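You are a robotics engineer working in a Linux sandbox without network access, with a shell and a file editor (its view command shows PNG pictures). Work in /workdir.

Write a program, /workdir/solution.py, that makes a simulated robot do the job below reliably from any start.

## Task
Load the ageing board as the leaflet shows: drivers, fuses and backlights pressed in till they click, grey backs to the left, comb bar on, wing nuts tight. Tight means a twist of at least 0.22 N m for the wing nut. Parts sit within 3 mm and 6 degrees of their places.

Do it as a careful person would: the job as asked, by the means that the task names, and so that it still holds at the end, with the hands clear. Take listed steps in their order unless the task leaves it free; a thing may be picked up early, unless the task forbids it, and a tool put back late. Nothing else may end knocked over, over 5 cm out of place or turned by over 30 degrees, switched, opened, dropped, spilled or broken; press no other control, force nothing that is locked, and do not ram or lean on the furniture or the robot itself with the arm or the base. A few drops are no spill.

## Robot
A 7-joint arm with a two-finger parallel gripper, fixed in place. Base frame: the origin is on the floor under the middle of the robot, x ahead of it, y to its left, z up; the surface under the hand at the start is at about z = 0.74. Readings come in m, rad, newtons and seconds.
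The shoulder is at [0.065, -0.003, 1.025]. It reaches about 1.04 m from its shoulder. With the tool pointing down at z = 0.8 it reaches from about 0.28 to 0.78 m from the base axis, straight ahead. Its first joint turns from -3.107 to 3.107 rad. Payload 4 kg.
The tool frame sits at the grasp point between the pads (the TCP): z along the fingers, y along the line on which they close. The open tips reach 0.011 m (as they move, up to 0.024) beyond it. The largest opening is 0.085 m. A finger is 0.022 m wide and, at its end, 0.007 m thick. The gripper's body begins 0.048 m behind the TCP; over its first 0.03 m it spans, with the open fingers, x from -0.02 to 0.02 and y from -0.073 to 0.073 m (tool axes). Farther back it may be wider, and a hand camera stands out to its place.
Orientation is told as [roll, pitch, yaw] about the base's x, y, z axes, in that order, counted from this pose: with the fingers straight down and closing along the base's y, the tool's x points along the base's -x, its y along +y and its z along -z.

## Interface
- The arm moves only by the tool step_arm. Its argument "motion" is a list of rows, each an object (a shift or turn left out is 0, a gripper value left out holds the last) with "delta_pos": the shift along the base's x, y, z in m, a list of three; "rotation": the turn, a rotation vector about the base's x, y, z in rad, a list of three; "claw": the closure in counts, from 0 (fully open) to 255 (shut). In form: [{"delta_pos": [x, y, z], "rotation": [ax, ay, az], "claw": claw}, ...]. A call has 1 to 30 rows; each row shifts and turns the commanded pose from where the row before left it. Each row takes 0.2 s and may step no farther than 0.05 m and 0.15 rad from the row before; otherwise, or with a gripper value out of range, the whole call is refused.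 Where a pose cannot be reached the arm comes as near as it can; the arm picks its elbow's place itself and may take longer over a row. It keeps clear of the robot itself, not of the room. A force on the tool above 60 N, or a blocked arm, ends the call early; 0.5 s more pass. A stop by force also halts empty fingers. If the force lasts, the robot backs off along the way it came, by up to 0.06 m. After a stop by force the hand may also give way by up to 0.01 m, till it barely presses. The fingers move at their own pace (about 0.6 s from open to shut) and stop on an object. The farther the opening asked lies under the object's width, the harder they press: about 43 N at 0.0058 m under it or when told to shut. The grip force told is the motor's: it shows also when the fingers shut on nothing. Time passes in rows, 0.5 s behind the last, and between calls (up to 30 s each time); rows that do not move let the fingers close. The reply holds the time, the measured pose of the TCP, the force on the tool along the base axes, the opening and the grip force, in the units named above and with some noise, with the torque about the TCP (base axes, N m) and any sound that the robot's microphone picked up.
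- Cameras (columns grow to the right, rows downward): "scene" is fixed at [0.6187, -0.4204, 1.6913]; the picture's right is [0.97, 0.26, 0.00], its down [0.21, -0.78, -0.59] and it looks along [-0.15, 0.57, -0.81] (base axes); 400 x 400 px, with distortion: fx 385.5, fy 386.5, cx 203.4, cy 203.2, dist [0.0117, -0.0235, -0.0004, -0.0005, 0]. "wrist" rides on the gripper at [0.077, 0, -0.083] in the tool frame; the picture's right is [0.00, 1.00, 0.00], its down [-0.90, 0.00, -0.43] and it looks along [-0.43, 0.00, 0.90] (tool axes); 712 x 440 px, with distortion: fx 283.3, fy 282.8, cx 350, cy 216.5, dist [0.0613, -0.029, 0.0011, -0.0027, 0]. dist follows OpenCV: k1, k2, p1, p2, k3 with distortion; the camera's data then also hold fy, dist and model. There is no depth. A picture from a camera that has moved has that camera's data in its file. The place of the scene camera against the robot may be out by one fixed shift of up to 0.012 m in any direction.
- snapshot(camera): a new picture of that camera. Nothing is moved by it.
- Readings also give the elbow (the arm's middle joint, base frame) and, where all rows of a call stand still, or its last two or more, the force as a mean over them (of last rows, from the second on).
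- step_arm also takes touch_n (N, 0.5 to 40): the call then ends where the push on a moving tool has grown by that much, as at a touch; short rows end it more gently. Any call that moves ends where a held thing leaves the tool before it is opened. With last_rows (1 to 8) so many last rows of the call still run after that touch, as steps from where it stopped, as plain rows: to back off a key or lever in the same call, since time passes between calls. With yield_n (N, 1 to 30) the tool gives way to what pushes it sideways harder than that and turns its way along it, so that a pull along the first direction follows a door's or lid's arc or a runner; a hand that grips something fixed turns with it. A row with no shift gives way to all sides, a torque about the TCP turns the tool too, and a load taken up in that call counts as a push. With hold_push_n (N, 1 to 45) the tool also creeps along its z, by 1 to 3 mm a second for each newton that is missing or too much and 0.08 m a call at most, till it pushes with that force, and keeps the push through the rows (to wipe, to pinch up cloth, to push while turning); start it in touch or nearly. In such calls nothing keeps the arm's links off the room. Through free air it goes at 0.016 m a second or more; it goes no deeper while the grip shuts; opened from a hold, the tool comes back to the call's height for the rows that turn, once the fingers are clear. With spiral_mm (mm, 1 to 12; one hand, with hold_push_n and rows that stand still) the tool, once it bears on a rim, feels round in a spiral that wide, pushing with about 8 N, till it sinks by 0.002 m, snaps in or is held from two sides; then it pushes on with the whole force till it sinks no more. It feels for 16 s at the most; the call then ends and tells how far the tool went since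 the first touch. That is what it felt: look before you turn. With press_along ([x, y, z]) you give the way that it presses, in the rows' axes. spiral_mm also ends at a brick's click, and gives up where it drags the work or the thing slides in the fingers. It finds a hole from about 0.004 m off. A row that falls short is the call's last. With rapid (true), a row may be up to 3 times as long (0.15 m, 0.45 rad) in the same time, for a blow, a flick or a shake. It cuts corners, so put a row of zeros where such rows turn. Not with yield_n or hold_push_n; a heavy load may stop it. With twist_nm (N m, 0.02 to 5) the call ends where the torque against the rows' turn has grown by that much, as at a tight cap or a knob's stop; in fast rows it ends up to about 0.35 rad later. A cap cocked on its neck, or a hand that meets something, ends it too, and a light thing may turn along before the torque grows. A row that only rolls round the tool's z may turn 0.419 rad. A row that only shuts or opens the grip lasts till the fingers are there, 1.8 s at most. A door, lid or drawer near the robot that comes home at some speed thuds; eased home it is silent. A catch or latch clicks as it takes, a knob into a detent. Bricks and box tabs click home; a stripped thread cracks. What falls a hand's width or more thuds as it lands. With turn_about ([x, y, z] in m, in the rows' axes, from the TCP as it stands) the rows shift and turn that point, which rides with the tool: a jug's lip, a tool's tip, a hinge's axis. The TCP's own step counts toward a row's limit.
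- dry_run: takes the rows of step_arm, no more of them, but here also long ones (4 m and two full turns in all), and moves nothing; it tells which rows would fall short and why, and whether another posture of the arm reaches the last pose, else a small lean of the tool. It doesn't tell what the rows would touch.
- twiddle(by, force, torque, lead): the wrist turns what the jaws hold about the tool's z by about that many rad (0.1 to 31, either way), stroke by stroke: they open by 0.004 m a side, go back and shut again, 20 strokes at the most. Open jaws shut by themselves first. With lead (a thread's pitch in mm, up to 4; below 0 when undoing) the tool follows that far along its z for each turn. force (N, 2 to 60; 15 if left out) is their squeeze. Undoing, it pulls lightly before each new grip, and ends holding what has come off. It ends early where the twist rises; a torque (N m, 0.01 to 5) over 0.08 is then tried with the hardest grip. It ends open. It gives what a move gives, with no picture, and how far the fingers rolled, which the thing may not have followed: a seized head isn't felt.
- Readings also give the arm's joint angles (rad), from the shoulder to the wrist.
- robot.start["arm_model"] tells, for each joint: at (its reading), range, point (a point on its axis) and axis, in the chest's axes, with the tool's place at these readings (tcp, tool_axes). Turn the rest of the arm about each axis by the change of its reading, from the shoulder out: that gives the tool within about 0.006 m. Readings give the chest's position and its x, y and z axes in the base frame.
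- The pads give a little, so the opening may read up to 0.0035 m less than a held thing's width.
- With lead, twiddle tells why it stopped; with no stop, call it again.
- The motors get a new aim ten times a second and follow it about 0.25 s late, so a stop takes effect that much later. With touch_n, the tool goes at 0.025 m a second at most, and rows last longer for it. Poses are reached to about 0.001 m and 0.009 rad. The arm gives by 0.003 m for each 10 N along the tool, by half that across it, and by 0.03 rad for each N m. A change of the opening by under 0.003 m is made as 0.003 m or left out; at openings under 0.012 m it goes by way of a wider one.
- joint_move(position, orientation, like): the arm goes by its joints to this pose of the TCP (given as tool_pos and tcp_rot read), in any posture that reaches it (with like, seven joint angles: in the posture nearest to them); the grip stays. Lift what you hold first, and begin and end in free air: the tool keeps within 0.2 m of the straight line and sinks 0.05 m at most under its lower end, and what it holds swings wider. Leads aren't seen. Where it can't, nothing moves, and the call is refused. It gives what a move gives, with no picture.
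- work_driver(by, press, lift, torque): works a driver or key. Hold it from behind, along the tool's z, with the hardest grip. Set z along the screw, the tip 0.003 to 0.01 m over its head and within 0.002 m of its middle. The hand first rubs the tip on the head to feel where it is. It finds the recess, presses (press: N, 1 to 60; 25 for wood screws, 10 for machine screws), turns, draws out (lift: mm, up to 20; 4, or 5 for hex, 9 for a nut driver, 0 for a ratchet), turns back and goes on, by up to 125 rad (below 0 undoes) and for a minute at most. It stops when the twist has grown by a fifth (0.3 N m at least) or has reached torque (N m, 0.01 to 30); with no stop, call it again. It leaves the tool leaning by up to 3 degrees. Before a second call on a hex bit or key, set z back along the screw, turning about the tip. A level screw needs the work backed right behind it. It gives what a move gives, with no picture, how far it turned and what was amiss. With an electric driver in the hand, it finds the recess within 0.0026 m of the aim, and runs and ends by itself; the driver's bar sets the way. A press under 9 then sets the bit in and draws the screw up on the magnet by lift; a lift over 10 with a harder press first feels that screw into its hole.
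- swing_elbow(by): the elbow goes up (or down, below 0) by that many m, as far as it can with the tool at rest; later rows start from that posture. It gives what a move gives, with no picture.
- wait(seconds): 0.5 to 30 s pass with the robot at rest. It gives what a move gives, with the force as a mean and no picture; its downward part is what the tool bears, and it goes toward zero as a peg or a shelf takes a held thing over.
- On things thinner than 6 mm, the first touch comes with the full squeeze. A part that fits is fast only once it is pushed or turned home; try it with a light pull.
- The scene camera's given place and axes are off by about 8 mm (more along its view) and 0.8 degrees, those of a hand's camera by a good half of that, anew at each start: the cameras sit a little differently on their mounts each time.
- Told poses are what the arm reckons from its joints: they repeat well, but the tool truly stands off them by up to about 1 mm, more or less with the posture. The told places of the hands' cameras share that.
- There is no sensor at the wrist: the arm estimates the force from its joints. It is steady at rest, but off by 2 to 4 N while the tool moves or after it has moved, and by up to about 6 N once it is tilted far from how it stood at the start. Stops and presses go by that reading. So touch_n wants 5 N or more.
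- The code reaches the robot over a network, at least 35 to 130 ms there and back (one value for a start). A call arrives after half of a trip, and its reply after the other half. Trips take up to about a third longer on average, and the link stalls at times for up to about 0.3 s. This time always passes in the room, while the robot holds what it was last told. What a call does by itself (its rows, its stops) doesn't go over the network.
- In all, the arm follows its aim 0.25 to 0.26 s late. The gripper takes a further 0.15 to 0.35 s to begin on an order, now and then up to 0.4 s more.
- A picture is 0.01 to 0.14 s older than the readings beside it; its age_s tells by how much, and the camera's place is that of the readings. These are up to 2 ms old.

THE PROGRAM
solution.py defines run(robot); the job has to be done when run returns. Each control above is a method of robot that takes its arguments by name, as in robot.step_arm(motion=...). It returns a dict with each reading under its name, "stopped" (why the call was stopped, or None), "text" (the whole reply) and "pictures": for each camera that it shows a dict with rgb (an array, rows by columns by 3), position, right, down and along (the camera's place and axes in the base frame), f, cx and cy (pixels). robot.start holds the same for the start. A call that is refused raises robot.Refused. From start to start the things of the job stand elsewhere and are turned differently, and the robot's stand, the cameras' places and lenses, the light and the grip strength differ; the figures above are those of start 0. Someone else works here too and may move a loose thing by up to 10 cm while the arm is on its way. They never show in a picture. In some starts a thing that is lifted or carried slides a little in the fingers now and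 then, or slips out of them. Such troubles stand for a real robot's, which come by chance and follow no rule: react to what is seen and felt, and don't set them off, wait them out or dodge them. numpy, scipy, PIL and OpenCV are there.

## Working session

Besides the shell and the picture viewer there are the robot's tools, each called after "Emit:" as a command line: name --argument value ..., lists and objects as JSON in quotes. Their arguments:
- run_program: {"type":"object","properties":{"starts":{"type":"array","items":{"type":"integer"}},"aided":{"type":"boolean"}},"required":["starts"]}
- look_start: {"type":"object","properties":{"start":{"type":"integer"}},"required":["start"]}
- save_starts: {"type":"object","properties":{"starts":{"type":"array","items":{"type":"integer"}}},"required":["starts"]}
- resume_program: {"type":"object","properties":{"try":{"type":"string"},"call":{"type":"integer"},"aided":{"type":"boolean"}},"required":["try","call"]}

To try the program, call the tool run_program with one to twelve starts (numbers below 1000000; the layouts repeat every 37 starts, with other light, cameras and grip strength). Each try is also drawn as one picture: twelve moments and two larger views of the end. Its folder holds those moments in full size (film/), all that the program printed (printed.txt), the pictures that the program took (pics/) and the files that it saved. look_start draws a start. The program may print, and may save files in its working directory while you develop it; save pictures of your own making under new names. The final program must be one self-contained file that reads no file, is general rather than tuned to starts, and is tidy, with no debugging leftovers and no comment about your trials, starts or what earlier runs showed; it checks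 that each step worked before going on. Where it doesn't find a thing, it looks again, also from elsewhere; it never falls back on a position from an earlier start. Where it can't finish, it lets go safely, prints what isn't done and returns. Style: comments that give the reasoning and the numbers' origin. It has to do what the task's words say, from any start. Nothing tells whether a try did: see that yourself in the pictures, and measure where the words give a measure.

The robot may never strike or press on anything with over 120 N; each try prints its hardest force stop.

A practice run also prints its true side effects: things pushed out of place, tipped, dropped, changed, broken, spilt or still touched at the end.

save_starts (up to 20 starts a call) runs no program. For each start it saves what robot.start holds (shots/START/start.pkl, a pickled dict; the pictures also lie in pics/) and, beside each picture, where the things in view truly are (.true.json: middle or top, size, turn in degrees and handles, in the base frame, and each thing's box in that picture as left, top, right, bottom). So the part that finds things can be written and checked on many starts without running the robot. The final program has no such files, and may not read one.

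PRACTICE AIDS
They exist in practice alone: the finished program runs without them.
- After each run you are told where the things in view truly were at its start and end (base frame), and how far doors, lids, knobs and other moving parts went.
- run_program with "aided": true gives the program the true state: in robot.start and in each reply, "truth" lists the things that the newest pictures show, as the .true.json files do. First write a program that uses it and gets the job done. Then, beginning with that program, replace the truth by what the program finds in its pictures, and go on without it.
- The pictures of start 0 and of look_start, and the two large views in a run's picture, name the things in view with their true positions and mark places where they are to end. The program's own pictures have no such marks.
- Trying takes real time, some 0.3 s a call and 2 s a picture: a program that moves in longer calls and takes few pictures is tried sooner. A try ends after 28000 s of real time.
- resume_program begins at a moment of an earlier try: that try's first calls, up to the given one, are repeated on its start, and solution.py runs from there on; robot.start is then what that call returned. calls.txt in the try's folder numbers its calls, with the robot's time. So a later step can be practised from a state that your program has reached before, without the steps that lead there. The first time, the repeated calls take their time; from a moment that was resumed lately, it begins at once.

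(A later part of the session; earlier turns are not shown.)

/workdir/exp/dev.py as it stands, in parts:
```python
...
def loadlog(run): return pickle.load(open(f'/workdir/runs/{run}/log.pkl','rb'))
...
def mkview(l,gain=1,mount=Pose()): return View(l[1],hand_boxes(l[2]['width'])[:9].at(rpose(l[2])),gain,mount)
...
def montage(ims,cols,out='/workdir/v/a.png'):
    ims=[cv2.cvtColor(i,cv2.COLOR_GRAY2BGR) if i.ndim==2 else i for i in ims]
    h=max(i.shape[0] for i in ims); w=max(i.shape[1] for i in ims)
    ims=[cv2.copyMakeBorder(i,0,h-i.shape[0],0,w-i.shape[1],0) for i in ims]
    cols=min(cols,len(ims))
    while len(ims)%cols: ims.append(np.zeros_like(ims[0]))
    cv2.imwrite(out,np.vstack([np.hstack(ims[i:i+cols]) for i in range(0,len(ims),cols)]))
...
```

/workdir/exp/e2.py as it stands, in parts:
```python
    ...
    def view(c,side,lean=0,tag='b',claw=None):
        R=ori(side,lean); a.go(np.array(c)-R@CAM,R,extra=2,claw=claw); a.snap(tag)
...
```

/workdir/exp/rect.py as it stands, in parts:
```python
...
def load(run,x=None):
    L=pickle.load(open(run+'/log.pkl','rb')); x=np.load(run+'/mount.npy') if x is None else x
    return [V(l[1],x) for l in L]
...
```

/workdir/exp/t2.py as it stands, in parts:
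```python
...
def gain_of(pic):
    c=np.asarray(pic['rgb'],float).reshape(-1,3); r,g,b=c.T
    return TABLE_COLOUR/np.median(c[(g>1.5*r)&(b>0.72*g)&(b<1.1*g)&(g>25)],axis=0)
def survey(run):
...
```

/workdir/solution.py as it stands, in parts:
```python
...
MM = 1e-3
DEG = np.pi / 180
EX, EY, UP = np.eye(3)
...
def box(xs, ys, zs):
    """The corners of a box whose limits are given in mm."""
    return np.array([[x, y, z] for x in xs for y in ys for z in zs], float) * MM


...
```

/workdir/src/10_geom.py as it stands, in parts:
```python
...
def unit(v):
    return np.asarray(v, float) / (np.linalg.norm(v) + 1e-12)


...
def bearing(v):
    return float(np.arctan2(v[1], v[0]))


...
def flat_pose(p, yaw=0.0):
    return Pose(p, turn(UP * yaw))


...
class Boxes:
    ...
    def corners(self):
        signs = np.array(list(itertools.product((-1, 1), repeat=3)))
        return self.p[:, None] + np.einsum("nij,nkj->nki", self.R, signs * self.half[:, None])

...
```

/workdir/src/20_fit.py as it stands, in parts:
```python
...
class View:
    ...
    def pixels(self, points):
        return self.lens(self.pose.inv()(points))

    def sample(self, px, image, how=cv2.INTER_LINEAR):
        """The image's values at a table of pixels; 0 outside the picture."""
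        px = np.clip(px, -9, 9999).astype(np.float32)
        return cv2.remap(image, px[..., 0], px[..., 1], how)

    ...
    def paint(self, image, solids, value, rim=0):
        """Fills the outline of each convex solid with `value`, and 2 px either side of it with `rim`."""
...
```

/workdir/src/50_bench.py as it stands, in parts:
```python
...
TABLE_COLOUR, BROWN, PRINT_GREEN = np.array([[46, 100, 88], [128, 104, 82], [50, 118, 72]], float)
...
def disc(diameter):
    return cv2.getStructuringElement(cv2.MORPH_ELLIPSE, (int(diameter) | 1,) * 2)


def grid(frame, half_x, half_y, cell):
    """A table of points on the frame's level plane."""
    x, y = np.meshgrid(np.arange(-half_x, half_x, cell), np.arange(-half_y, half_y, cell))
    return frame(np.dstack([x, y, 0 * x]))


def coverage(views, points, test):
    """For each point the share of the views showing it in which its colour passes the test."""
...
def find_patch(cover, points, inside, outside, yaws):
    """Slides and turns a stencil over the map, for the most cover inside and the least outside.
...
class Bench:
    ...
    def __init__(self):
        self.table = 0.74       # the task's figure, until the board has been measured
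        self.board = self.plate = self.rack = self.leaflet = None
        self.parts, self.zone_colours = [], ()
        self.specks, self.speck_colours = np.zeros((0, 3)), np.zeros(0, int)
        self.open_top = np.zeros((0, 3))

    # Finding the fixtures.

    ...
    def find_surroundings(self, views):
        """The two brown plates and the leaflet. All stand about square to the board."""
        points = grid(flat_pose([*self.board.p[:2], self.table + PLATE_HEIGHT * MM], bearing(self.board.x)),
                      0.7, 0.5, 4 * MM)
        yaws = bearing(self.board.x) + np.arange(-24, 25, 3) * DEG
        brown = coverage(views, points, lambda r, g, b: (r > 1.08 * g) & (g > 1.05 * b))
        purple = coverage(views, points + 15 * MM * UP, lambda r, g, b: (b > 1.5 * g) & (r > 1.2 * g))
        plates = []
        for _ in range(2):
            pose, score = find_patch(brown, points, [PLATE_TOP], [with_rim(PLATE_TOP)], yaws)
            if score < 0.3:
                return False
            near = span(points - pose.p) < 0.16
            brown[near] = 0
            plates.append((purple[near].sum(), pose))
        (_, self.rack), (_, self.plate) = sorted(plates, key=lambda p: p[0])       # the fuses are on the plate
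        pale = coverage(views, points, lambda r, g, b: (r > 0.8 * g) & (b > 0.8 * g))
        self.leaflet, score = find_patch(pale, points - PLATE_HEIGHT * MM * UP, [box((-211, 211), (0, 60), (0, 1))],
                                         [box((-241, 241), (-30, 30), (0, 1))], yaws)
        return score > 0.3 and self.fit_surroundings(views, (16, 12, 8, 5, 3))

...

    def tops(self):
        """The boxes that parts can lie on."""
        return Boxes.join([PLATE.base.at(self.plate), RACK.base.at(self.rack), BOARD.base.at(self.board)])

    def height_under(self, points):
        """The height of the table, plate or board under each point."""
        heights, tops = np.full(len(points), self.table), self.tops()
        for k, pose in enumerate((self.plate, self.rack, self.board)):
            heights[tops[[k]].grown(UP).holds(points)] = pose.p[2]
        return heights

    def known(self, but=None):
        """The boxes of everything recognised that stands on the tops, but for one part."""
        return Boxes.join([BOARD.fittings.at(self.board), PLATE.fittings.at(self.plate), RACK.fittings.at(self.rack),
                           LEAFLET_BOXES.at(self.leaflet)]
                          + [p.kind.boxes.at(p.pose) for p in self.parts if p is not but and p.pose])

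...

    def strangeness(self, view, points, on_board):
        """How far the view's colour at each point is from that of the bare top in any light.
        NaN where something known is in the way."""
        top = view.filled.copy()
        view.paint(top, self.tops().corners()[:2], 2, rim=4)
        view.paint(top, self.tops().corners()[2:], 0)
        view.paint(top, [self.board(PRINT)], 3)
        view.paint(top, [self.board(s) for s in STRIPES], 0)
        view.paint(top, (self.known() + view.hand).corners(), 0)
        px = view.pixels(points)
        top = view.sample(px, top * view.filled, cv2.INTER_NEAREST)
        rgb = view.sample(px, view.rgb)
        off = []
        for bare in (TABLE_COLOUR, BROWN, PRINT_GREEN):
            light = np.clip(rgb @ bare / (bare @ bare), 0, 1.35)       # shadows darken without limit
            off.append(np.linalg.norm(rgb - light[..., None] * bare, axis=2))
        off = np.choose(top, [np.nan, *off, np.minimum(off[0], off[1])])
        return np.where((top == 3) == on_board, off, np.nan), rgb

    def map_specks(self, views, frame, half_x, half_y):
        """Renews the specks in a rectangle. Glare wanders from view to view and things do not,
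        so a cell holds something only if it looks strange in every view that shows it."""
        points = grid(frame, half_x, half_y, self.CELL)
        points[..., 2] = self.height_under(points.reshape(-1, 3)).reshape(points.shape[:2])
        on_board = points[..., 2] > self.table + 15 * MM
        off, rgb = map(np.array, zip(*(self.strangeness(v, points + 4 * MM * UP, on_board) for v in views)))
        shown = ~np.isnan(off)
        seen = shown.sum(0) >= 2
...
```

View /workdir/start0/pics/000_scene.png

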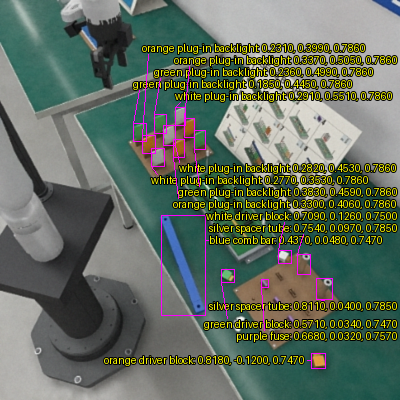

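```bash
cd /workdir && ls runs runs/010_start0 shots/3 shots/3/pics; python exp/t2.py 2>&1 | tail -30; python - <<'E'
import json,glob
f=glob.glob('/workdir/shots/3/pics/*scene.true.json')[0]
d=json.load(open(f))
print(type(d))
for t in (d if isinstance(d,list) else d.get('things',d)): print(t)
E
```

```text
runs:
002_start6
004_start6
005_start6
006_start6
007_start6
008_start6
009_start6
010_start0
010_start2
010_start5
010_start7

runs/010_start0:
calls.txt
film
film.png
log.pkl
pics
printed.txt
solution.py

shots/3:
pics
start.pkl

shots/3/pics:
000_scene.json
000_scene.png
000_scene.true.json
000_wrist.json
000_wrist.png
000_wrist.true.json
/workdir/src/50_bench.py:246: RuntimeWarning: All-NaN slice encountered
  colours = np.nanmedian(np.where(shown[:, rows, cols, None], rgb[:, rows, cols], np.nan), axis=0)
010_start0 board True [518.6 239.8 756.2] [-45.    0.2  -0.1] 0.6s
 surr False [726.3  16.2 743.1] [-44.9   0.    0. ] [280.4 449.7 743.4] [-44.9  -0.   -0. ] [ 510.7 -458.8  740. ] [-45.   0.   0.] 1.1s
 cal [ 0.1 -1.1 -3.4] [ 0.  -0.1  0.3] [523.1 241.1 760.7] [-45.    0.   -0.1] 1.5s
 rel [304.9 -12.4 -16.9] [0.  0.  0.1] [-320.3  -20.2  -17.5] [ 0.  -0.   0.1] [ 485.9 -503.8  -22.2] [ 0.  -0.   0.1]
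  ['white', 'green', 'orange'] ['w', 'o', 'g', 'o', 'w', 'o', 'g', 'g', 'w']
 specks 3094 2.5s
010_start5 board True [481.1 270.1 758.2] [-45.    0.2  -0.1] 0.6s
 surr False [688.3  46.  744.8] [-45.1  -0.    0. ] [247.  480.1 745.2] [-44.7  -0.    0. ] [ 467.7 -432.9  740. ] [-47.1  -0.    0. ] 1.1s
 cal [-3.9 -4.8 -2.9] [-0.1 -0.1  0.2] [487.6 276.5 762.4] [-44.9   0.1  -0.1] 1.5s
 rel [305.3 -13.  -16.6] [-0.  -0.   0.1] [-319.9  -20.   -16.8] [-0.  -0.1  0.1] [ 480.1 -510.2  -21.9] [-3.8 -0.1  0.1]
  ['white', 'green', 'orange'] ['w', 'o', 'g', 'o', 'w', 'o', 'g', 'g', 'w']
 specks 4402 2.4s
010_start2 board True [491.8 -42.4 762.1] [-90.2  -0.1   0. ] 0.6s
 surr False [ 480.7 -351.7  743.8] [-90.2  -0.   -0. ] [471.6 279.  745.4] [-90.1  -0.   -0. ] [  22.2 -156.6  740. ] [-88.3   0.   -0. ] 1.2s
 cal [ 1.3 -2.4  7.9] [-0.1  0.6 -0.4] [491.  -49.9 758.1] [-90.1  -0.1   0. ] 1.6s
 rel [306.3 -13.1 -17.4] [-0.  0. -0.] [-320.6  -20.6  -17. ] [ 0.   0.1 -0. ] [ 114.2 -466.9  -21.6] [ 1.5  0.1 -0. ]
  ['white', 'green', 'orange'] ['w', 'o', 'g', 'o', 'w', 'o', 'g', 'g', 'w']
 specks 2438 2.5s
010_start7 board True [559.1 209.5 760.5] [-45.2   0.1   0. ] 0.5s
 surr False [765.6 -15.  743.1] [-45.2  -0.    0. ] [317.  421.3 744. ] [-45.1   0.   -0. ] [ 548.1 -489.   740. ] [-45.2   0.    0. ] 1.1s
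 cal [ 2.8  1.  -1.3] [-0.1  0.2 -0. ] [558.9 205.  762.2] [-45.  -0.  -0.] 1.5s
 rel [304.9 -12.5 -17. ] [0.1 0.  0. ] [-319.9  -19.8  -17. ] [-0.1  0.   0. ] [ 483.4 -498.1  -21.8] [-0.2  0.   0. ]
  ['white', 'green', 'orange'] ['w', 'o', 'g', 'o', 'w', 'o', 'g', 'g', 'w']
 specks 2860 2.4s
<class 'dict'>
{'name': 'blue comb bar', 'centre': [0.364, 0.146, 0.747], 'size': [0.306, 0.024, 0.014], 'yaw': -49.0, 'tilt': 0, 'foot_top_z': [0.74, 0.754], 'box': [143, 201, 198, 274]}
{'name': 'silver spacer tube', 'centre': [0.754, 0.097, 0.785], 'size': [0.018, 0.018, 0.082], 'yaw': -45.0, 'tilt': 0, 'foot_top_z': [0.744, 0.826], 'box': [319, 243, 333, 276]}
{'name': 'silver spacer tube', 'centre': [0.811, 0.04, 0.785], 'size': [0.018, 0.018, 0.082], 'yaw': -45.0, 'tilt': 0, 'foot_top_z': [0.744, 0.826], 'box': [345, 264, 363, 299]}
{'name': 'white plug-in backlight', 'centre': [0.282, 0.453, 0.786], 'size': [0.003, 0.038, 0.085], 'yaw': -45.0, 'tilt': 2, 'foot_top_z': [0.744, 0.829], 'box': [167, 147, 179, 168]}
{'name': 'white plug-in backlight', 'centre': [0.291, 0.551, 0.786], 'size': [0.003, 0.038, 0.085], 'yaw': -45.0, 'tilt': 2, 'foot_top_z': [0.744, 0.829], 'box': [179, 135, 189, 154]}
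{'name': 'white plug-in backlight', 'centre': [0.277, 0.353, 0.786], 'size': [0.003, 0.038, 0.085], 'yaw': -45.0, 'tilt': 2, 'foot_top_z': [0.744, 0.829], 'box': [155, 162, 167, 183]}
{'name': 'green plug-in backlight', 'centre': [0.185, 0.445, 0.786], 'size': [0.003, 0.038, 0.085], 'yaw': -45.0, 'tilt': 2, 'foot_top_z': [0.744, 0.829], 'box': [137, 144, 149, 165]}
{'name': 'green plug-in backlight', 'centre': [0.383, 0.459, 0.786], 'size': [0.003, 0.038, 0.085], 'yaw': -45.0, 'tilt': 2, 'foot_top_z': [0.744, 0.829], 'box': [199, 149, 210, 170]}
{'name': 'green plug-in backlight', 'centre': [0.236, 0.499, 0.786], 'size': [0.003, 0.038, 0.085], 'yaw': -45.0, 'tilt': 2, 'foot_top_z': [0.744, 0.829], 'box': [158, 139, 170, 159]}
{'name': 'orange plug-in backlight', 'centre': [0.337, 0.505, 0.786], 'size': [0.003, 0.038, 0.085], 'yaw': -45.0, 'tilt': 2, 'foot_top_z': [0.744, 0.829], 'box': [189, 142, 199, 162]}
{'name': 'orange plug-in backlight', 'centre': [0.33, 0.406, 0.786], 'size': [0.003, 0.038, 0.085], 'yaw': -45.0, 'tilt': 2, 'foot_top_z': [0.744, 0.829], 'box': [177, 156, 189, 177]}
{'name': 'orange plug-in backlight', 'centre': [0.231, 0.399, 0.786], 'size': [0.003, 0.038, 0.085], 'yaw': -45.0, 'tilt': 2, 'foot_top_z': [0.744, 0.829], 'box': [146, 154, 158, 174]}
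{'name': 'green driver block', 'centre': [0.77, -0.082, 0.75], 'size': [0.024, 0.014, 0.03], 'yaw': 106.0, 'tilt': 94, 'foot_top_z': [0.74, 0.759], 'box': [322, 329, 341, 344]}
{'name': 'orange driver block', 'centre': [0.646, -0.135, 0.747], 'size': [0.024, 0.014, 0.03], 'yaw': 59.0, 'tilt': 90, 'foot_top_z': [0.74, 0.754], 'box': [254, 339, 273, 357]}
{'name': 'white driver block', 'centre': [0.713, 0.206, 0.747], 'size': [0.024, 0.014, 0.03], 'yaw': -147.0, 'tilt': 90, 'foot_top_z': [0.74, 0.754], 'box': [299, 233, 312, 244]}
{'name': 'purple fuse', 'centre': [0.668, 0.032, 0.757], 'size': [0.019, 0.005, 0.02], 'yaw': -45.0, 'tilt': 8, 'foot_top_z': [0.747, 0.767], 'box': [279, 277, 287, 287]}
```

```bash
cd /workdir && cat > exp/t3.py <<'E'
exec(open('/workdir/exp/t2.py').read().split("if __name__")[0])
L=loadlog('010_start2')
montage([cv2.resize(np.clip(mkview(l,gain_of(l[1])).rgb[:,:,::-1],0,255).astype('u1'),None,fx=0.6,fy=0.6,interpolation=cv2.INTER_AREA) for l in L[:12]],3,'/workdir/v/b.png')
E
python exp/t3.py
```

```text
(no output)
```

View /workdir/v/b.png

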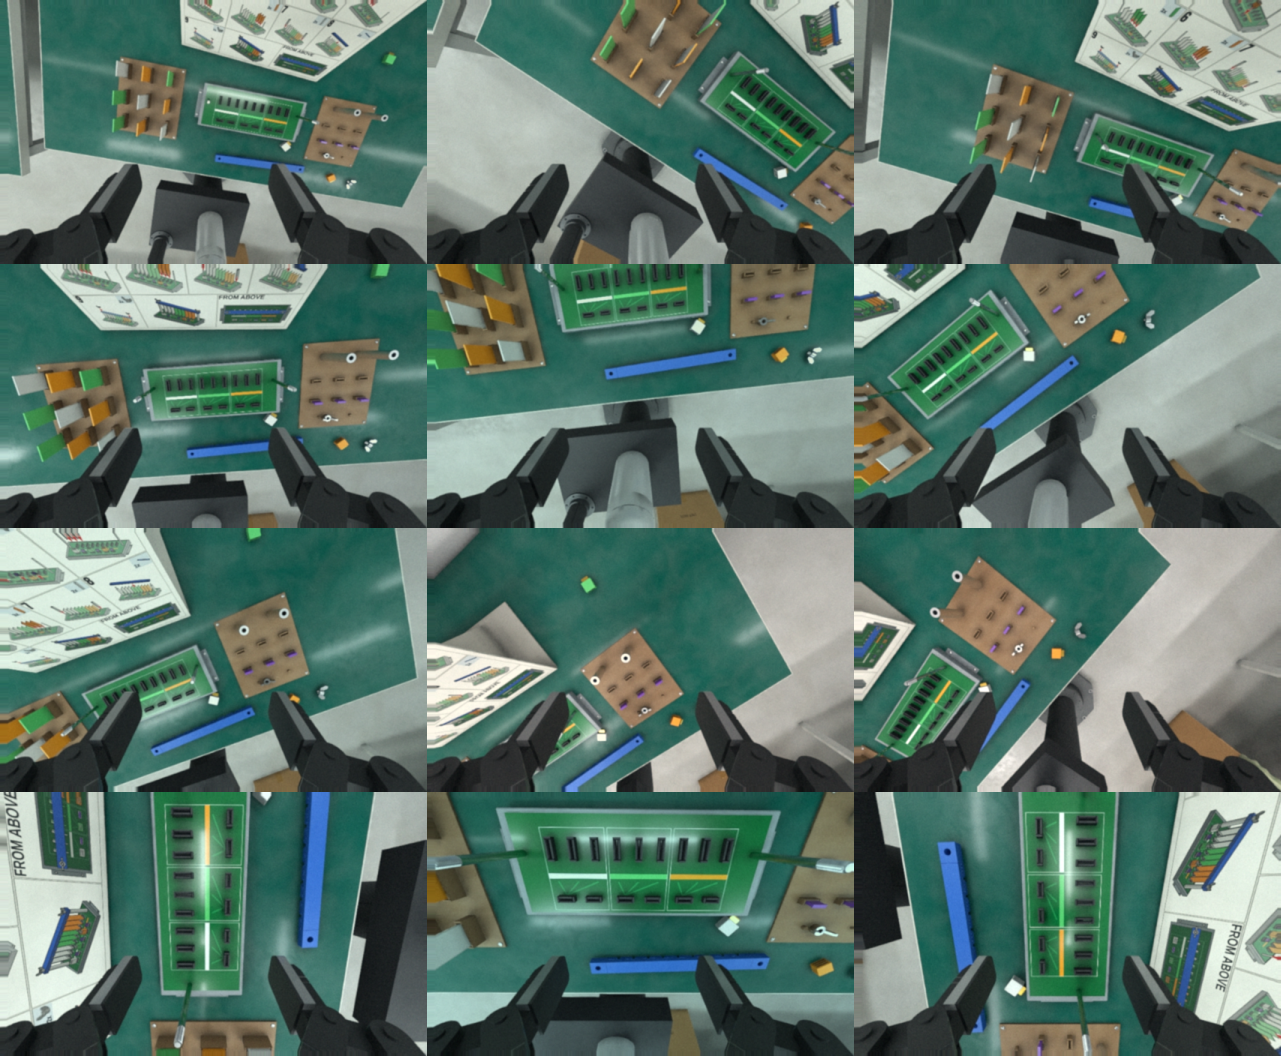

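View /workdir/v/a.png

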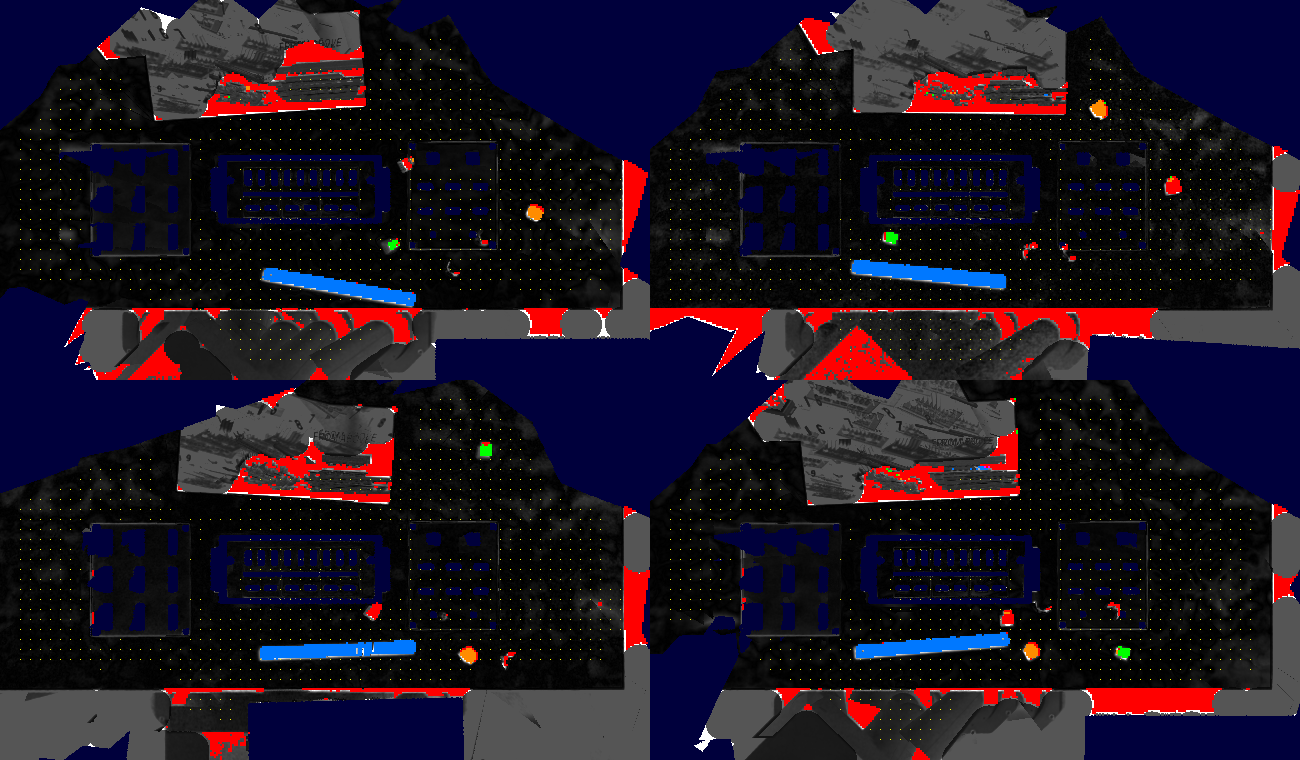

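```bash
cd /workdir && python - <<'E'
import re
s=open('src/50_bench.py').read()
s=s.replace('''        self.open_top = np.zeros((0, 3))

    # Finding''','''        self.rim = None         # the table's edge, as rows (normal, offset)

    # Finding''')
s=s.replace('''        """The two brown plates and the leaflet. All stand about square to the board."""
        points = grid(flat_pose([*self.board.p[:2], self.table + PLATE_HEIGHT * MM], bearing(self.board.x)),
                      0.7, 0.5, 4 * MM)
        yaws = bearing(self.board.x) + np.arange(-24, 25, 3) * DEG
        brown = coverage(views, points, lambda r, g, b: (r > 1.08 * g) & (g > 1.05 * b))
''','''        """The table's edge, the two brown plates and the leaflet, which stand about square to the board."""
        points = grid(flat_pose([*self.board.p[:2], self.table], bearing(self.board.x)), 0.8, 0.5, 4 * MM)
        teal = coverage(views, points, lambda r, g, b: (g > 1.3 * r) & (b > 0.7 * g) & (g > 30)) > 0.7
        _, patches = cv2.connectedComponents(cv2.morphologyEx(teal.astype(np.uint8), cv2.MORPH_OPEN, disc(5)))
        self.rim = ConvexHull(points[patches == np.bincount(patches[patches > 0]).argmax(), :2]).equations
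        inland = self.inland(points) > 0.01
        yaws = bearing(self.board.x) + np.arange(-24, 25, 3) * DEG
        brown = inland * coverage(views, points, lambda r, g, b: (r > 1.08 * g) & (g > 1.05 * b))
''')
s=s.replace('''        pale = coverage(views, points, lambda r, g, b: (r > 0.8 * g) & (b > 0.8 * g))
        self.leaflet, score = find_patch(pale, points - PLATE_HEIGHT * MM * UP, [box((-211, 211), (0, 60), (0, 1))],
''','''        pale = inland * coverage(views, points, lambda r, g, b: (r > 0.8 * g) & (b > 0.8 * g))
        self.leaflet, score = find_patch(pale, points, [box((-211, 211), (0, 60), (0, 1))],
''')
s=s.replace('''    def tops(self):''','''    def inland(self, points):
        """How far inside the table's edge each point lies."""
        return -(points[..., :2] @ self.rim[:, :2].T + self.rim[:, 2]).max(-1)

    def tops(self):''')
i=s.index('    def strangeness')
s=s[:i]+'''    def strangeness(self, view, points, on_board):
        """How far the view's colour at each point is from that of the bare top in any light.
        NaN where something known is in the way."""
        top = view.filled.copy()
        view.paint(top, self.tops().corners()[:2], 2, rim=4)
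        view.paint(top, self.tops().corners()[2:], 0)
        view.paint(top, [self.board(PRINT)], 3)
        view.paint(top, [self.board(s) for s in STRIPES], 0)
        view.paint(top, (self.known() + view.hand).corners(), 0)
        px = view.pixels(points)
        top = view.sample(px, top * view.filled, cv2.INTER_NEAREST)
        rgb = view.sample(px, view.rgb)
        off = [np.linalg.norm(rgb - np.clip(rgb @ bare / (bare @ bare), 0, 1.35)[..., None] * bare, axis=2)
               for bare in (TABLE_COLOUR, BROWN, PRINT_GREEN)]       # shadows darken without limit
        # An edge of a brown plate shows a mixture of the two colours.
        off = np.choose(top, [np.nan, *off, np.abs(rgb @ unit(np.cross(TABLE_COLOUR, BROWN)))])
        return np.where((top == 3) == on_board, off, np.nan), rgb

    def map_specks(self, views, frame, half_x, half_y):
        """Renews the specks in a rectangle. Glare wanders from view to view and things do not,
        so a cell holds something only if it looks strange in every view that shows it."""
        points = grid(frame, half_x, half_y, self.CELL)
        points[..., 2] = self.height_under(points.reshape(-1, 3)).reshape(points.shape[:2])
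        on_board = points[..., 2] > self.table + 15 * MM
        off, rgb = map(np.array, zip(*(self.strangeness(v, points + 7 * MM * UP, on_board) for v in views)))
        self.debug = off, rgb, points
'''
open('src/50_bench.py','w').write(s)
E
cat > exp/t3.py <<'E'
exec(open('/workdir/exp/t2.py').read().split("if __name__")[0])
D={}
for s in (0,5,2,7):
    b,Vs,L=survey(f'010_start{s}')
    off,rgb,points=b.debug
    D[s]=(off,rgb.astype('f2'),b.inland(points))
pickle.dump(D,open('/tmp/D.pkl','wb'))
E
python exp/t3.py; python - <<'E'
import pickle,glob
for k in range(0,24,3):
    s=pickle.load(open(f'/workdir/shots/{k}/start.pkl','rb')); print(s['chest position'],s['tool_pos'],end='; ')
E
```

```text
010_start0 board True [518.6 239.8 756.2] [-45.    0.2  -0.1] 0.6s
 surr True [726.3  16.2 743.1] [-44.9   0.    0. ] [280.4 449.7 743.5] [-44.9  -0.   -0. ] [567.2 404.5 738.7] [-41.3  -0.   -0. ] 1.3s
 cal [ 0.1 -1.1 -3.4] [ 0.  -0.1  0.3] [523.1 241.1 760.7] [-45.    0.   -0.1] 1.6s
 rel [304.9 -12.4 -16.9] [0.  0.  0.1] [-320.3  -20.2  -17.5] [ 0.  -0.   0.1] [-81.7 151.6 -21.9] [ 3.8 -0.   0.1]
  ['white', 'green', 'orange'] ['w', 'o', 'g', 'o', 'w', 'o', 'g', 'g', 'w']
 specks 0 2.6s
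010_start5 board True [481.1 270.1 758.2] [-45.    0.2  -0.1] 0.6s
 surr True [688.3  46.  744.8] [-45.1  -0.    0. ] [247.  480.1 745.2] [-44.7  -0.    0. ] [601.2 366.2 739.2] [-45.8  -0.    0. ] 1.3s
 cal [-3.9 -4.8 -2.9] [-0.1 -0.1  0.2] [487.6 276.5 762.4] [-44.9   0.1  -0.1] 1.6s
 rel [305.3 -13.1 -16.6] [-0.  -0.   0.1] [-319.9  -20.   -16.9] [-0.1 -0.1  0.1] [ 16.  152.  -21.9] [-0.7 -0.1  0.1]
  ['white', 'green', 'orange'] ['w', 'o', 'g', 'o', 'w', 'o', 'g', 'g', 'w']
 specks 0 2.6s
010_start2 board True [491.8 -42.4 762.1] [-90.2  -0.1   0. ] 0.6s
 surr True [ 480.7 -351.7  743.8] [-90.2  -0.   -0. ] [471.6 279.  745.4] [-90.1  -0.   -0. ] [636.2  -9.7 740.3] [-94.   0.   0.] 1.2s
 cal [ 1.3 -2.4  7.9] [-0.1  0.6 -0.4] [491.  -49.9 758.1] [-90.1  -0.1   0. ] 1.6s
 rel [306.3 -13.1 -17.4] [-0.  0. -0.] [-320.6  -20.6  -17. ] [ 0.   0.1 -0. ] [-36.1 143.7 -22. ] [-3.6  0.  -0. ]
  ['white', 'green', 'orange'] ['w', 'o', 'g', 'o', 'w', 'o', 'g', 'g', 'w']
 specks 0 2.5s
010_start7 board True [559.1 209.5 760.5] [-45.2   0.1   0. ] 0.5s
 surr True [765.6 -15.  743.1] [-45.2  -0.    0. ] [317.  421.3 744. ] [-45.1   0.   -0. ] [602.7 359.6 740.3] [-42.6  -0.   -0. ] 1.1s
 cal [ 2.8  1.  -1.3] [-0.1  0.2 -0. ] [558.9 205.  762.2] [-45.  -0.  -0.] 1.4s
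 rel [304.9 -12.5 -17. ] [0.1 0.  0. ] [-319.9  -19.8  -17. ] [-0.1  0.   0. ] [-75.3 137.6 -21.9] [ 2.5 -0.  -0. ]
  ['white', 'green', 'orange'] ['w', 'o', 'g', 'o', 'w', 'o', 'g', 'g', 'w']
 specks 0 2.2s
[-0.0001, -0.0001, 1.0249] [0.2199, 0.3052, 1.1254]; [-0.0, 0.0, 1.0247] [0.1909, 0.324, 1.1201]; [0.0002, -0.0, 1.0246] [0.4483, -0.3068, 1.0816]; [0.0001, 0.0001, 1.0247] [0.2455, 0.3892, 1.0601]; [0.0001, 0.0001, 1.0248] [0.4364, 0.1452, 1.1217]; [-0.0002, -0.0001, 1.025] [0.3459, 0.2672, 1.1066]; [-0.0001, -0.0, 1.0247] [0.3404, 0.1605, 1.1326]; [0.0, -0.0001, 1.0248] [0.441, 0.3176, 1.0552]; 
```

```bash
cd /workdir && cat > exp/t4.py <<'E'
exec(open('/workdir/exp/dev.py').read())
D=pickle.load(open('/tmp/D.pkl','rb'))
ims=[]
for s,(off,rgb,inl) in D.items():
    shown=~np.isnan(off); n=shown.sum(0)
    o0=np.nan_to_num(off).astype('f4')
    res=[]
    a=np.where(shown,off,np.inf).min(0)
    d=np.array([cv2.dilate(o,disc(5)) for o in o0]); b=np.where(shown,d,np.inf).min(0)
    srt=np.sort(np.where(shown,off,np.inf),0); c=np.take_along_axis(srt,(n//3)[None],0)[0]
    for m in (a,b,c):
        m=np.where((n>=2)&(inl>0.004),m,0)
        im=cv2.applyColorMap(np.clip(m*4,0,255).astype('u1'),cv2.COLORMAP_INFERNO)
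        res.append(im[::-1][90:320,230:630])
    ims+=res
montage(ims,3)
E
python exp/t4.py
```

```text
(no output)
```

View /workdir/v/a.png

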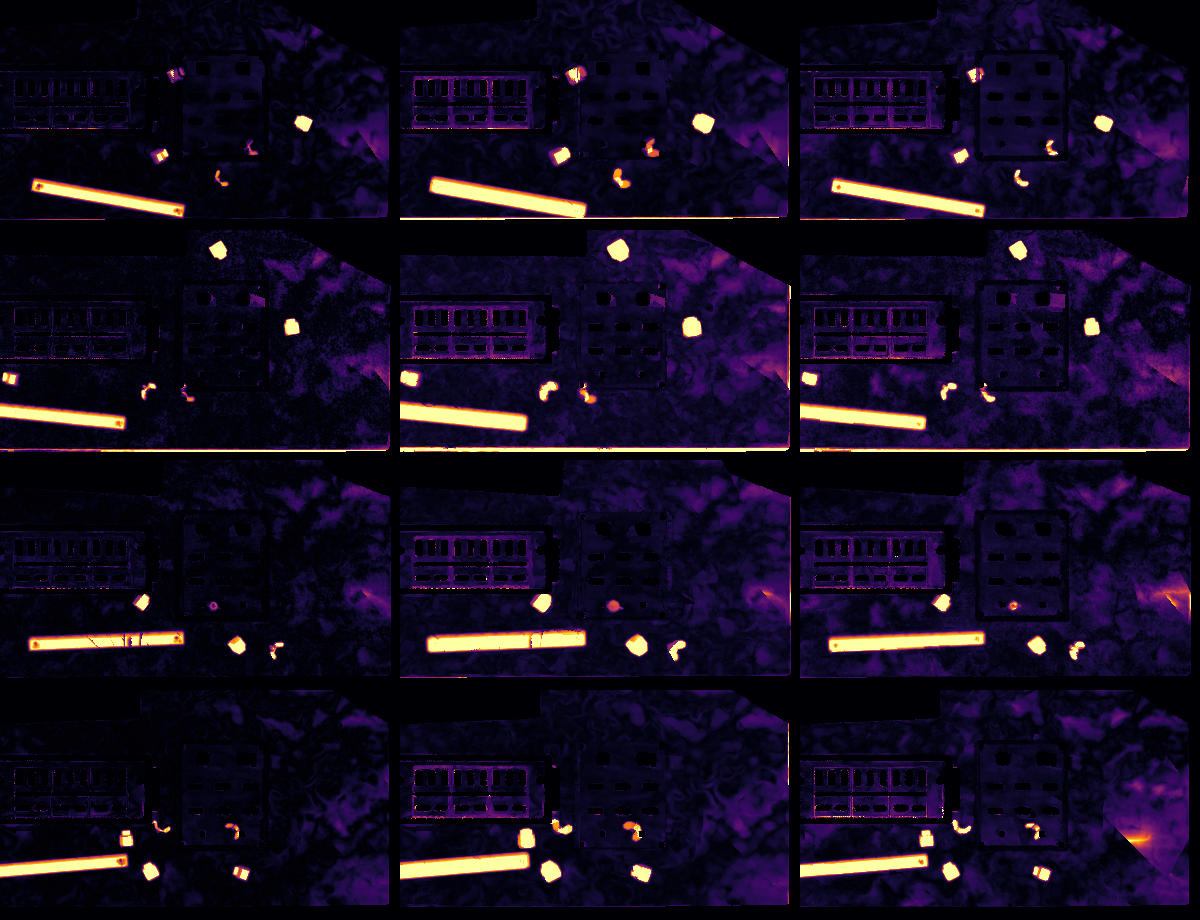

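```bash
cd /workdir && ls runs/010_start0/pics | head -8; cat runs/010_start0/pics/002_wrist.json; echo; head -8 runs/010_start0/calls.txt; python - <<'E'
import json,glob
for k in range(24):
    out=[]
    seen=set()
    for f in glob.glob(f'/workdir/shots/{k}/pics/*.true.json'):
        d=json.load(open(f)); 
        for t in d['things']:
            if ('driver' in t['name'] or 'nut' in t['name']) and t['tilt']<60: out.append((t['name'],t['centre'],t['tilt'],t['foot_top_z']))
            if not any(w in t['name'] for w in ('driver','nut','backlight','fuse','tube','bar')): seen.add(t['name'])
    if out or seen: print(k,out,seen)
E
grep -n -i "snap\b\|heard" runs/009_start6/printed.txt | cut -c1-330 | head -30; grep -n "w=" runs/009_start6/printed.txt | cut -c1-260 | sed -n 5,24p
```

```text
000_scene.json
000_scene.png
000_wrist.json
000_wrist.png
003_wrist.json
003_wrist.png
005_wrist.json
005_wrist.png

1 6.8 s joint_move
2 6.8 s snapshot
3 10.0 s step_arm
4 10.1 s snapshot
5 12.6 s step_arm
6 12.7 s snapshot
7 14.5 s step_arm
8 14.5 s snapshot
13:snap 0 pre
20:snap 1 over
23:snap 2 hover
25:snap 3 s
27:snap 4 in
32:snap 5 rel
39:snap 6 pre2
44:snap 7 lift2
49:snap 8 hover2
53:snap 9 in
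56:  step{'hold_push_n': 18} t=64.3 p=[452.2, -4.9, 801.4] r=[0.002, 0.002, 1.571] F=[-5.9, -1.5, 18.1] T=0.06 w=14.0 g=44 q  ['heard: snap'] ['heard']
60:snap 10 pressed
68:snap 11 done
75:snap 12 fpre
78:snap 13 fgrip
80:snap 14 flift
87:snap 15 fhover
91:snap 16 in
95:  step{'hold_push_n': 26} t=100.0 p=[452.7, -41.0, 799.5] r=[0.004, -0.005, 1.572] F=[-8.7, -1.1, 25.8] T=0.02 w=5.2 g=41 q  ['heard: snap'] ['heard']
98:snap 17 pressed
106:snap 18 fdone
116:snap 19 face
117:snap 20 s
5:  step t=13.8 p=[310.4, -399.7, 796.2] r=[-0.004, 0.005, 0.44] F=[0.0, -1.6, 1.1] T=-0.08 w=23.9 g=43 q   
6:  step{'touch_n': 6} t=15.7 p=[309.8, -400.3, 766.3] r=[-0.002, 0.005, 0.443] F=[-1.2, -1.2, 5.9] T=0.0 w=23.9 g=43 q   
7:  step t=17.5 p=[309.8, -400.2, 766.3] r=[-0.003, 0.005, 0.443] F=[-0.3, -2.4, 0.6] T=-0.01 w=39.5 g=0 q   
8:  step t=18.8 p=[309.5, -400.7, 886.5] r=[-0.006, 0.005, 0.444] F=[-1.0, 1.2, -0.6] T=-0.08 w=39.5 g=0 q   
10:  step t=24.3 p=[297.7, -404.8, 883.1] r=[0.007, 0.965, -2.702] F=[-0.2, -0.7, -2.6] T=0.1 w=39.5 g=0 q   
12:  step t=25.3 p=[297.7, -406.3, 793.6] r=[0.003, 0.963, -2.707] F=[0.7, -0.6, -2.4] T=0.21 w=39.5 g=0 q   
14:  step{'touch_n': 6} t=27.3 p=[297.5, -405.7, 763.1] r=[0.002, 0.961, -2.698] F=[-0.3, -0.6, -1.8] T=0.05 w=39.5 g=0 q   
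15:  step t=28.9 p=[297.5, -405.8, 763.1] r=[0.002, 0.961, -2.698] F=[-0.5, -0.6, -1.9] T=0.05 w=23.9 g=43 q   
16:  step t=30.4 p=[297.0, -406.1, 913.8] r=[0.003, 0.958, -2.702] F=[-1.8, -0.1, -3.0] T=-0.1 w=23.9 g=44 q   
18:  step t=36.6 p=[478.7, -459.4, 918.7] r=[-0.01, -0.615, 0.005] F=[-1.5, -0.6, -0.8] T=0.05 w=23.9 g=44 q   
21:  step t=38.2 p=[479.7, -459.2, 809.9] r=[-0.011, -0.613, 0.009] F=[-0.1, -1.8, -0.4] T=0.17 w=23.9 g=44 q   
22:  step t=39.5 p=[479.6, -459.9, 789.9] r=[-0.011, -0.613, 0.009] F=[-0.3, -0.8, -1.8] T=0.05 w=23.9 g=44 q   
26:  step{'touch_n': 6} t=41.7 p=[479.5, -459.8, 779.0] r=[0.0, -0.609, 0.003] F=[-0.3, -0.6, 0.4] T=0.03 w=23.9 g=44 q  ["stopped in row 5: the force on the tool changed by as much as was asked; the commanded pose now lies on the row's line, as far along as t
30:  step t=43.3 p=[479.6, -459.8, 779.0] r=[0.0, -0.609, 0.003] F=[0.0, -0.3, -0.2] T=0.01 w=39.5 g=0 q   
31:  step t=44.1 p=[456.8, -458.4, 812.2] r=[-0.004, -0.607, 0.003] F=[-1.1, 0.1, -2.4] T=0.01 w=39.5 g=0 q   
34:  step t=45.5 p=[456.7, -459.5, 912.4] r=[-0.004, -0.607, 0.003] F=[0.0, -0.2, 0.0] T=-0.05 w=39.5 g=0 q   
36:  step t=48.8 p=[496.1, -459.4, 904.9] r=[0.004, 0.0, 1.573] F=[0.0, -0.8, -1.3] T=-0.01 w=39.5 g=0 q   
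38:  step t=49.8 p=[496.3, -459.9, 814.0] r=[-0.006, -0.003, 1.571] F=[-1.0, -1.8, -0.6] T=-0.09 w=25.5 g=0 q   
41:  step{'touch_n': 6} t=51.8 p=[496.0, -459.6, 783.8] r=[-0.006, -0.005, 1.571] F=[-2.1, -2.2, 0.6] T=0.01 w=25.5 g=0 q   
42:  step t=53.2 p=[495.8, -459.7, 783.8] r=[0.002, 0.0, 1.571] F=[-3.1, -3.0, 1.2] T=-0.03 w=14.0 g=44 q   cat: runs/010_start0/pics/002_wrist.json: No such file or directory
```

```bash
cd /workdir && cat runs/010_start0/pics/003_wrist.json | tr -d '\n ' ; echo; grep -n "stopped in" runs/009_start6/printed.txt | cut -c130-520 | head -3; sed -n 50,66p runs/009_start6/printed.txt | cut -c1-150;  sed -n 88,104p runs/009_start6/printed.txt | cut -c1-150; python - <<'E'
exec(open('/workdir/exp/dev.py').read())
L=loadlog('009_start6')
print(L[1][2].keys())
montage([cv2.resize(L[k][1]['rgb'][:,:,::-1],None,fx=0.9,fy=0.9,interpolation=cv2.INTER_AREA) for k in (2,15,19,18)],2)
E
```

```text
{"position":[0.5398,0.0986,1.2906],"right":[0.1788,-0.9839,0.0005],"down":[-0.9574,-0.1738,0.2304],"along":[-0.2266,-0.0416,-0.9731],"f":283.3,"cx":350.0,"cy":216.5,"fy":282.8,"dist":[0.0613,-0.029,0.0011,-0.0027,0],"model":"radial","age_s":0.026}
d in row 5: the force on the tool changed by as much as was asked; the commanded pose now lies on the row's line, as far along as the tool got"] ['stopped in row 5']
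n row 6: the force on the tool changed by as much as was asked; the commanded pose now lies on the row's line, as far along as the tool got"] ['stopped in row 6']
d in row 4: the force on the tool changed by as much as was asked; the commanded pose now lies on the row's line, as far along as the tool got"] ['stopped in row 4']
   TRUTH {'name': 'white driver block', 'centre': [0.452, -0.004, 0.79], 'yaw': 90.0, 'tilt': 0, 'foot_top_z': [0.775, 0.805]}
[453.1  -4.7 801.4]
  step{'touch_n': 6} t=60.9 p=[452.3, -4.5, 802.6] r=[0.0, 0.004, 1.571] F=[-1.0, -0.3, 1.7] T=0.02 w=14.0 g=43 q  ["stopped in row 6: the force on th
snap 9 in
   TRUTH {'name': 'white driver block', 'centre': [0.452, -0.004, 0.78], 'yaw': 90.0, 'tilt': 0, 'foot_top_z': [0.765, 0.795]}
  step{'hold_push_n': 10} t=62.6 p=[452.4, -4.4, 802.4] r=[0.002, 0.005, 1.571] F=[-3.8, -0.8, 9.2] T=0.04 w=14.0 g=44 q   
  step{'hold_push_n': 18} t=64.3 p=[452.2, -4.9, 801.4] r=[0.002, 0.002, 1.571] F=[-5.9, -1.5, 18.1] T=0.06 w=14.0 g=44 q  ['heard: snap'] ['heard']
  step{'hold_push_n': 26} t=65.9 p=[452.2, -4.9, 801.4] r=[0.002, 0.003, 1.569] F=[-7.4, -1.5, 25.3] T=0.01 w=14.0 g=44 q   
  step{'hold_push_n': 34} t=67.6 p=[452.2, -4.8, 801.4] r=[0.0, 0.005, 1.569] F=[-8.9, -1.5, 32.4] T=-0.01 w=14.0 g=44 q   
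  step{'hold_push_n': 42} t=69.2 p=[452.1, -4.8, 801.4] r=[-0.002, 0.007, 1.571] F=[-11.4, -1.4, 41.8] T=0.03 w=14.0 g=44 q   
snap 10 pressed
   TRUTH {'name': 'white driver block', 'centre': [0.452, -0.005, 0.779], 'yaw': 90.0, 'tilt': 0, 'foot_top_z': [0.764, 0.794]}
  step t=70.6 p=[452.1, -4.7, 801.3] r=[-0.002, 0.007, 1.571] F=[-11.5, -1.3, 41.4] T=0.03 w=14.0 g=44 q   
  step t=72.1 p=[452.2, -4.8, 801.3] r=[0.0, 0.005, 1.569] F=[-10.0, -1.5, 32.7] T=-0.02 w=14.0 g=44 q   
  step t=73.5 p=[452.2, -4.9, 801.3] r=[0.0, 0.003, 1.569] F=[-8.4, -1.3, 23.6] T=0.0 w=14.0 g=44 q   
  step t=75.0 p=[452.2, -4.9, 801.3] r=[0.0, 0.002, 1.57] F=[-6.1, -1.2, 14.2] T=0.0 w=14.0 g=44 q   
  step t=77.2 p=[452.1, -4.9, 801.3] r=[0.0, 0.002, 1.57] F=[-0.7, -0.3, 0.8] T=0.0 w=25.5 g=0 q   
   TRUTH {'name': 'purple fuse', 'centre': [0.454, -0.041, 0.785], 'yaw': -90.0, 'tilt': 2, 'foot_top_z': [0.775, 0.795]}
[453.4 -41.  798.8]
  step{'touch_n': 6} t=94.9 p=[452.9, -41.8, 805.0] r=[0.002, -0.003, 1.571] F=[-1.0, -2.2, 1.4] T=0.03 w=5.2 g=41 q  ["stopped in row 4: the force on
snap 16 in
   TRUTH {'name': 'purple fuse', 'centre': [0.452, -0.042, 0.78], 'yaw': -90.0, 'tilt': 2, 'foot_top_z': [0.77, 0.79]}
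  step{'hold_push_n': 10} t=96.7 p=[453.0, -41.7, 804.6] r=[0.005, -0.001, 1.571] F=[-4.7, -2.8, 10.4] T=0.02 w=5.2 g=41 q   
  step{'hold_push_n': 18} t=98.3 p=[453.1, -41.1, 803.7] r=[0.005, -0.001, 1.572] F=[-6.8, -1.6, 17.3] T=0.02 w=5.2 g=41 q   
  step{'hold_push_n': 26} t=100.0 p=[452.7, -41.0, 799.5] r=[0.004, -0.005, 1.572] F=[-8.7, -1.1, 25.8] T=0.02 w=5.2 g=41 q  ['heard: snap'] ['heard']
  step{'hold_push_n': 34} t=101.6 p=[452.7, -41.0, 799.5] r=[0.004, -0.003, 1.572] F=[-10.9, -1.0, 35.1] T=0.01 w=5.2 g=40 q   
  step{'hold_push_n': 42} t=103.2 p=[452.7, -40.8, 798.8] r=[0.002, -0.002, 1.572] F=[-12.8, -0.5, 41.4] T=-0.02 w=5.2 g=41 q   
snap 17 pressed
   TRUTH {'name': 'purple fuse', 'centre': [0.452, -0.041, 0.775], 'yaw': -90.0, 'tilt': 2, 'foot_top_z': [0.765, 0.785]}
  step t=104.7 p=[452.7, -40.8, 798.8] r=[0.002, -0.002, 1.572] F=[-12.8, -0.6, 41.3] T=-0.02 w=5.2 g=42 q   
  step t=106.1 p=[452.7, -40.8, 798.8] r=[0.004, -0.002, 1.572] F=[-11.0, -0.2, 31.7] T=0.0 w=5.2 g=42 q   
  step t=107.5 p=[452.7, -40.8, 798.8] r=[0.004, -0.002, 1.572] F=[-9.5, -0.1, 24.9] T=0.0 w=5.2 g=42 q   
  step t=109.0 p=[452.7, -40.8, 798.8] r=[0.004, -0.002, 1.571] F=[-7.3, -0.2, 15.6] T=0.0 w=5.2 g=41 q   
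  step t=111.6 p=[452.8, -39.8, 798.9] r=[0.002, -0.004, 1.571] F=[-1.1, -1.2, -0.4] T=0.02 w=17.9 g=0 q   
dict_keys(['stopped', 'text', 'time_s', 'tool_pos', 'tcp_rot', 'contact_force', 'wrist_torque', 'width', 'grasp_force', 'joint angles', 'elbow', "joints allow a turn about the tool's z of", 'chest position', 'chest axes'])
```

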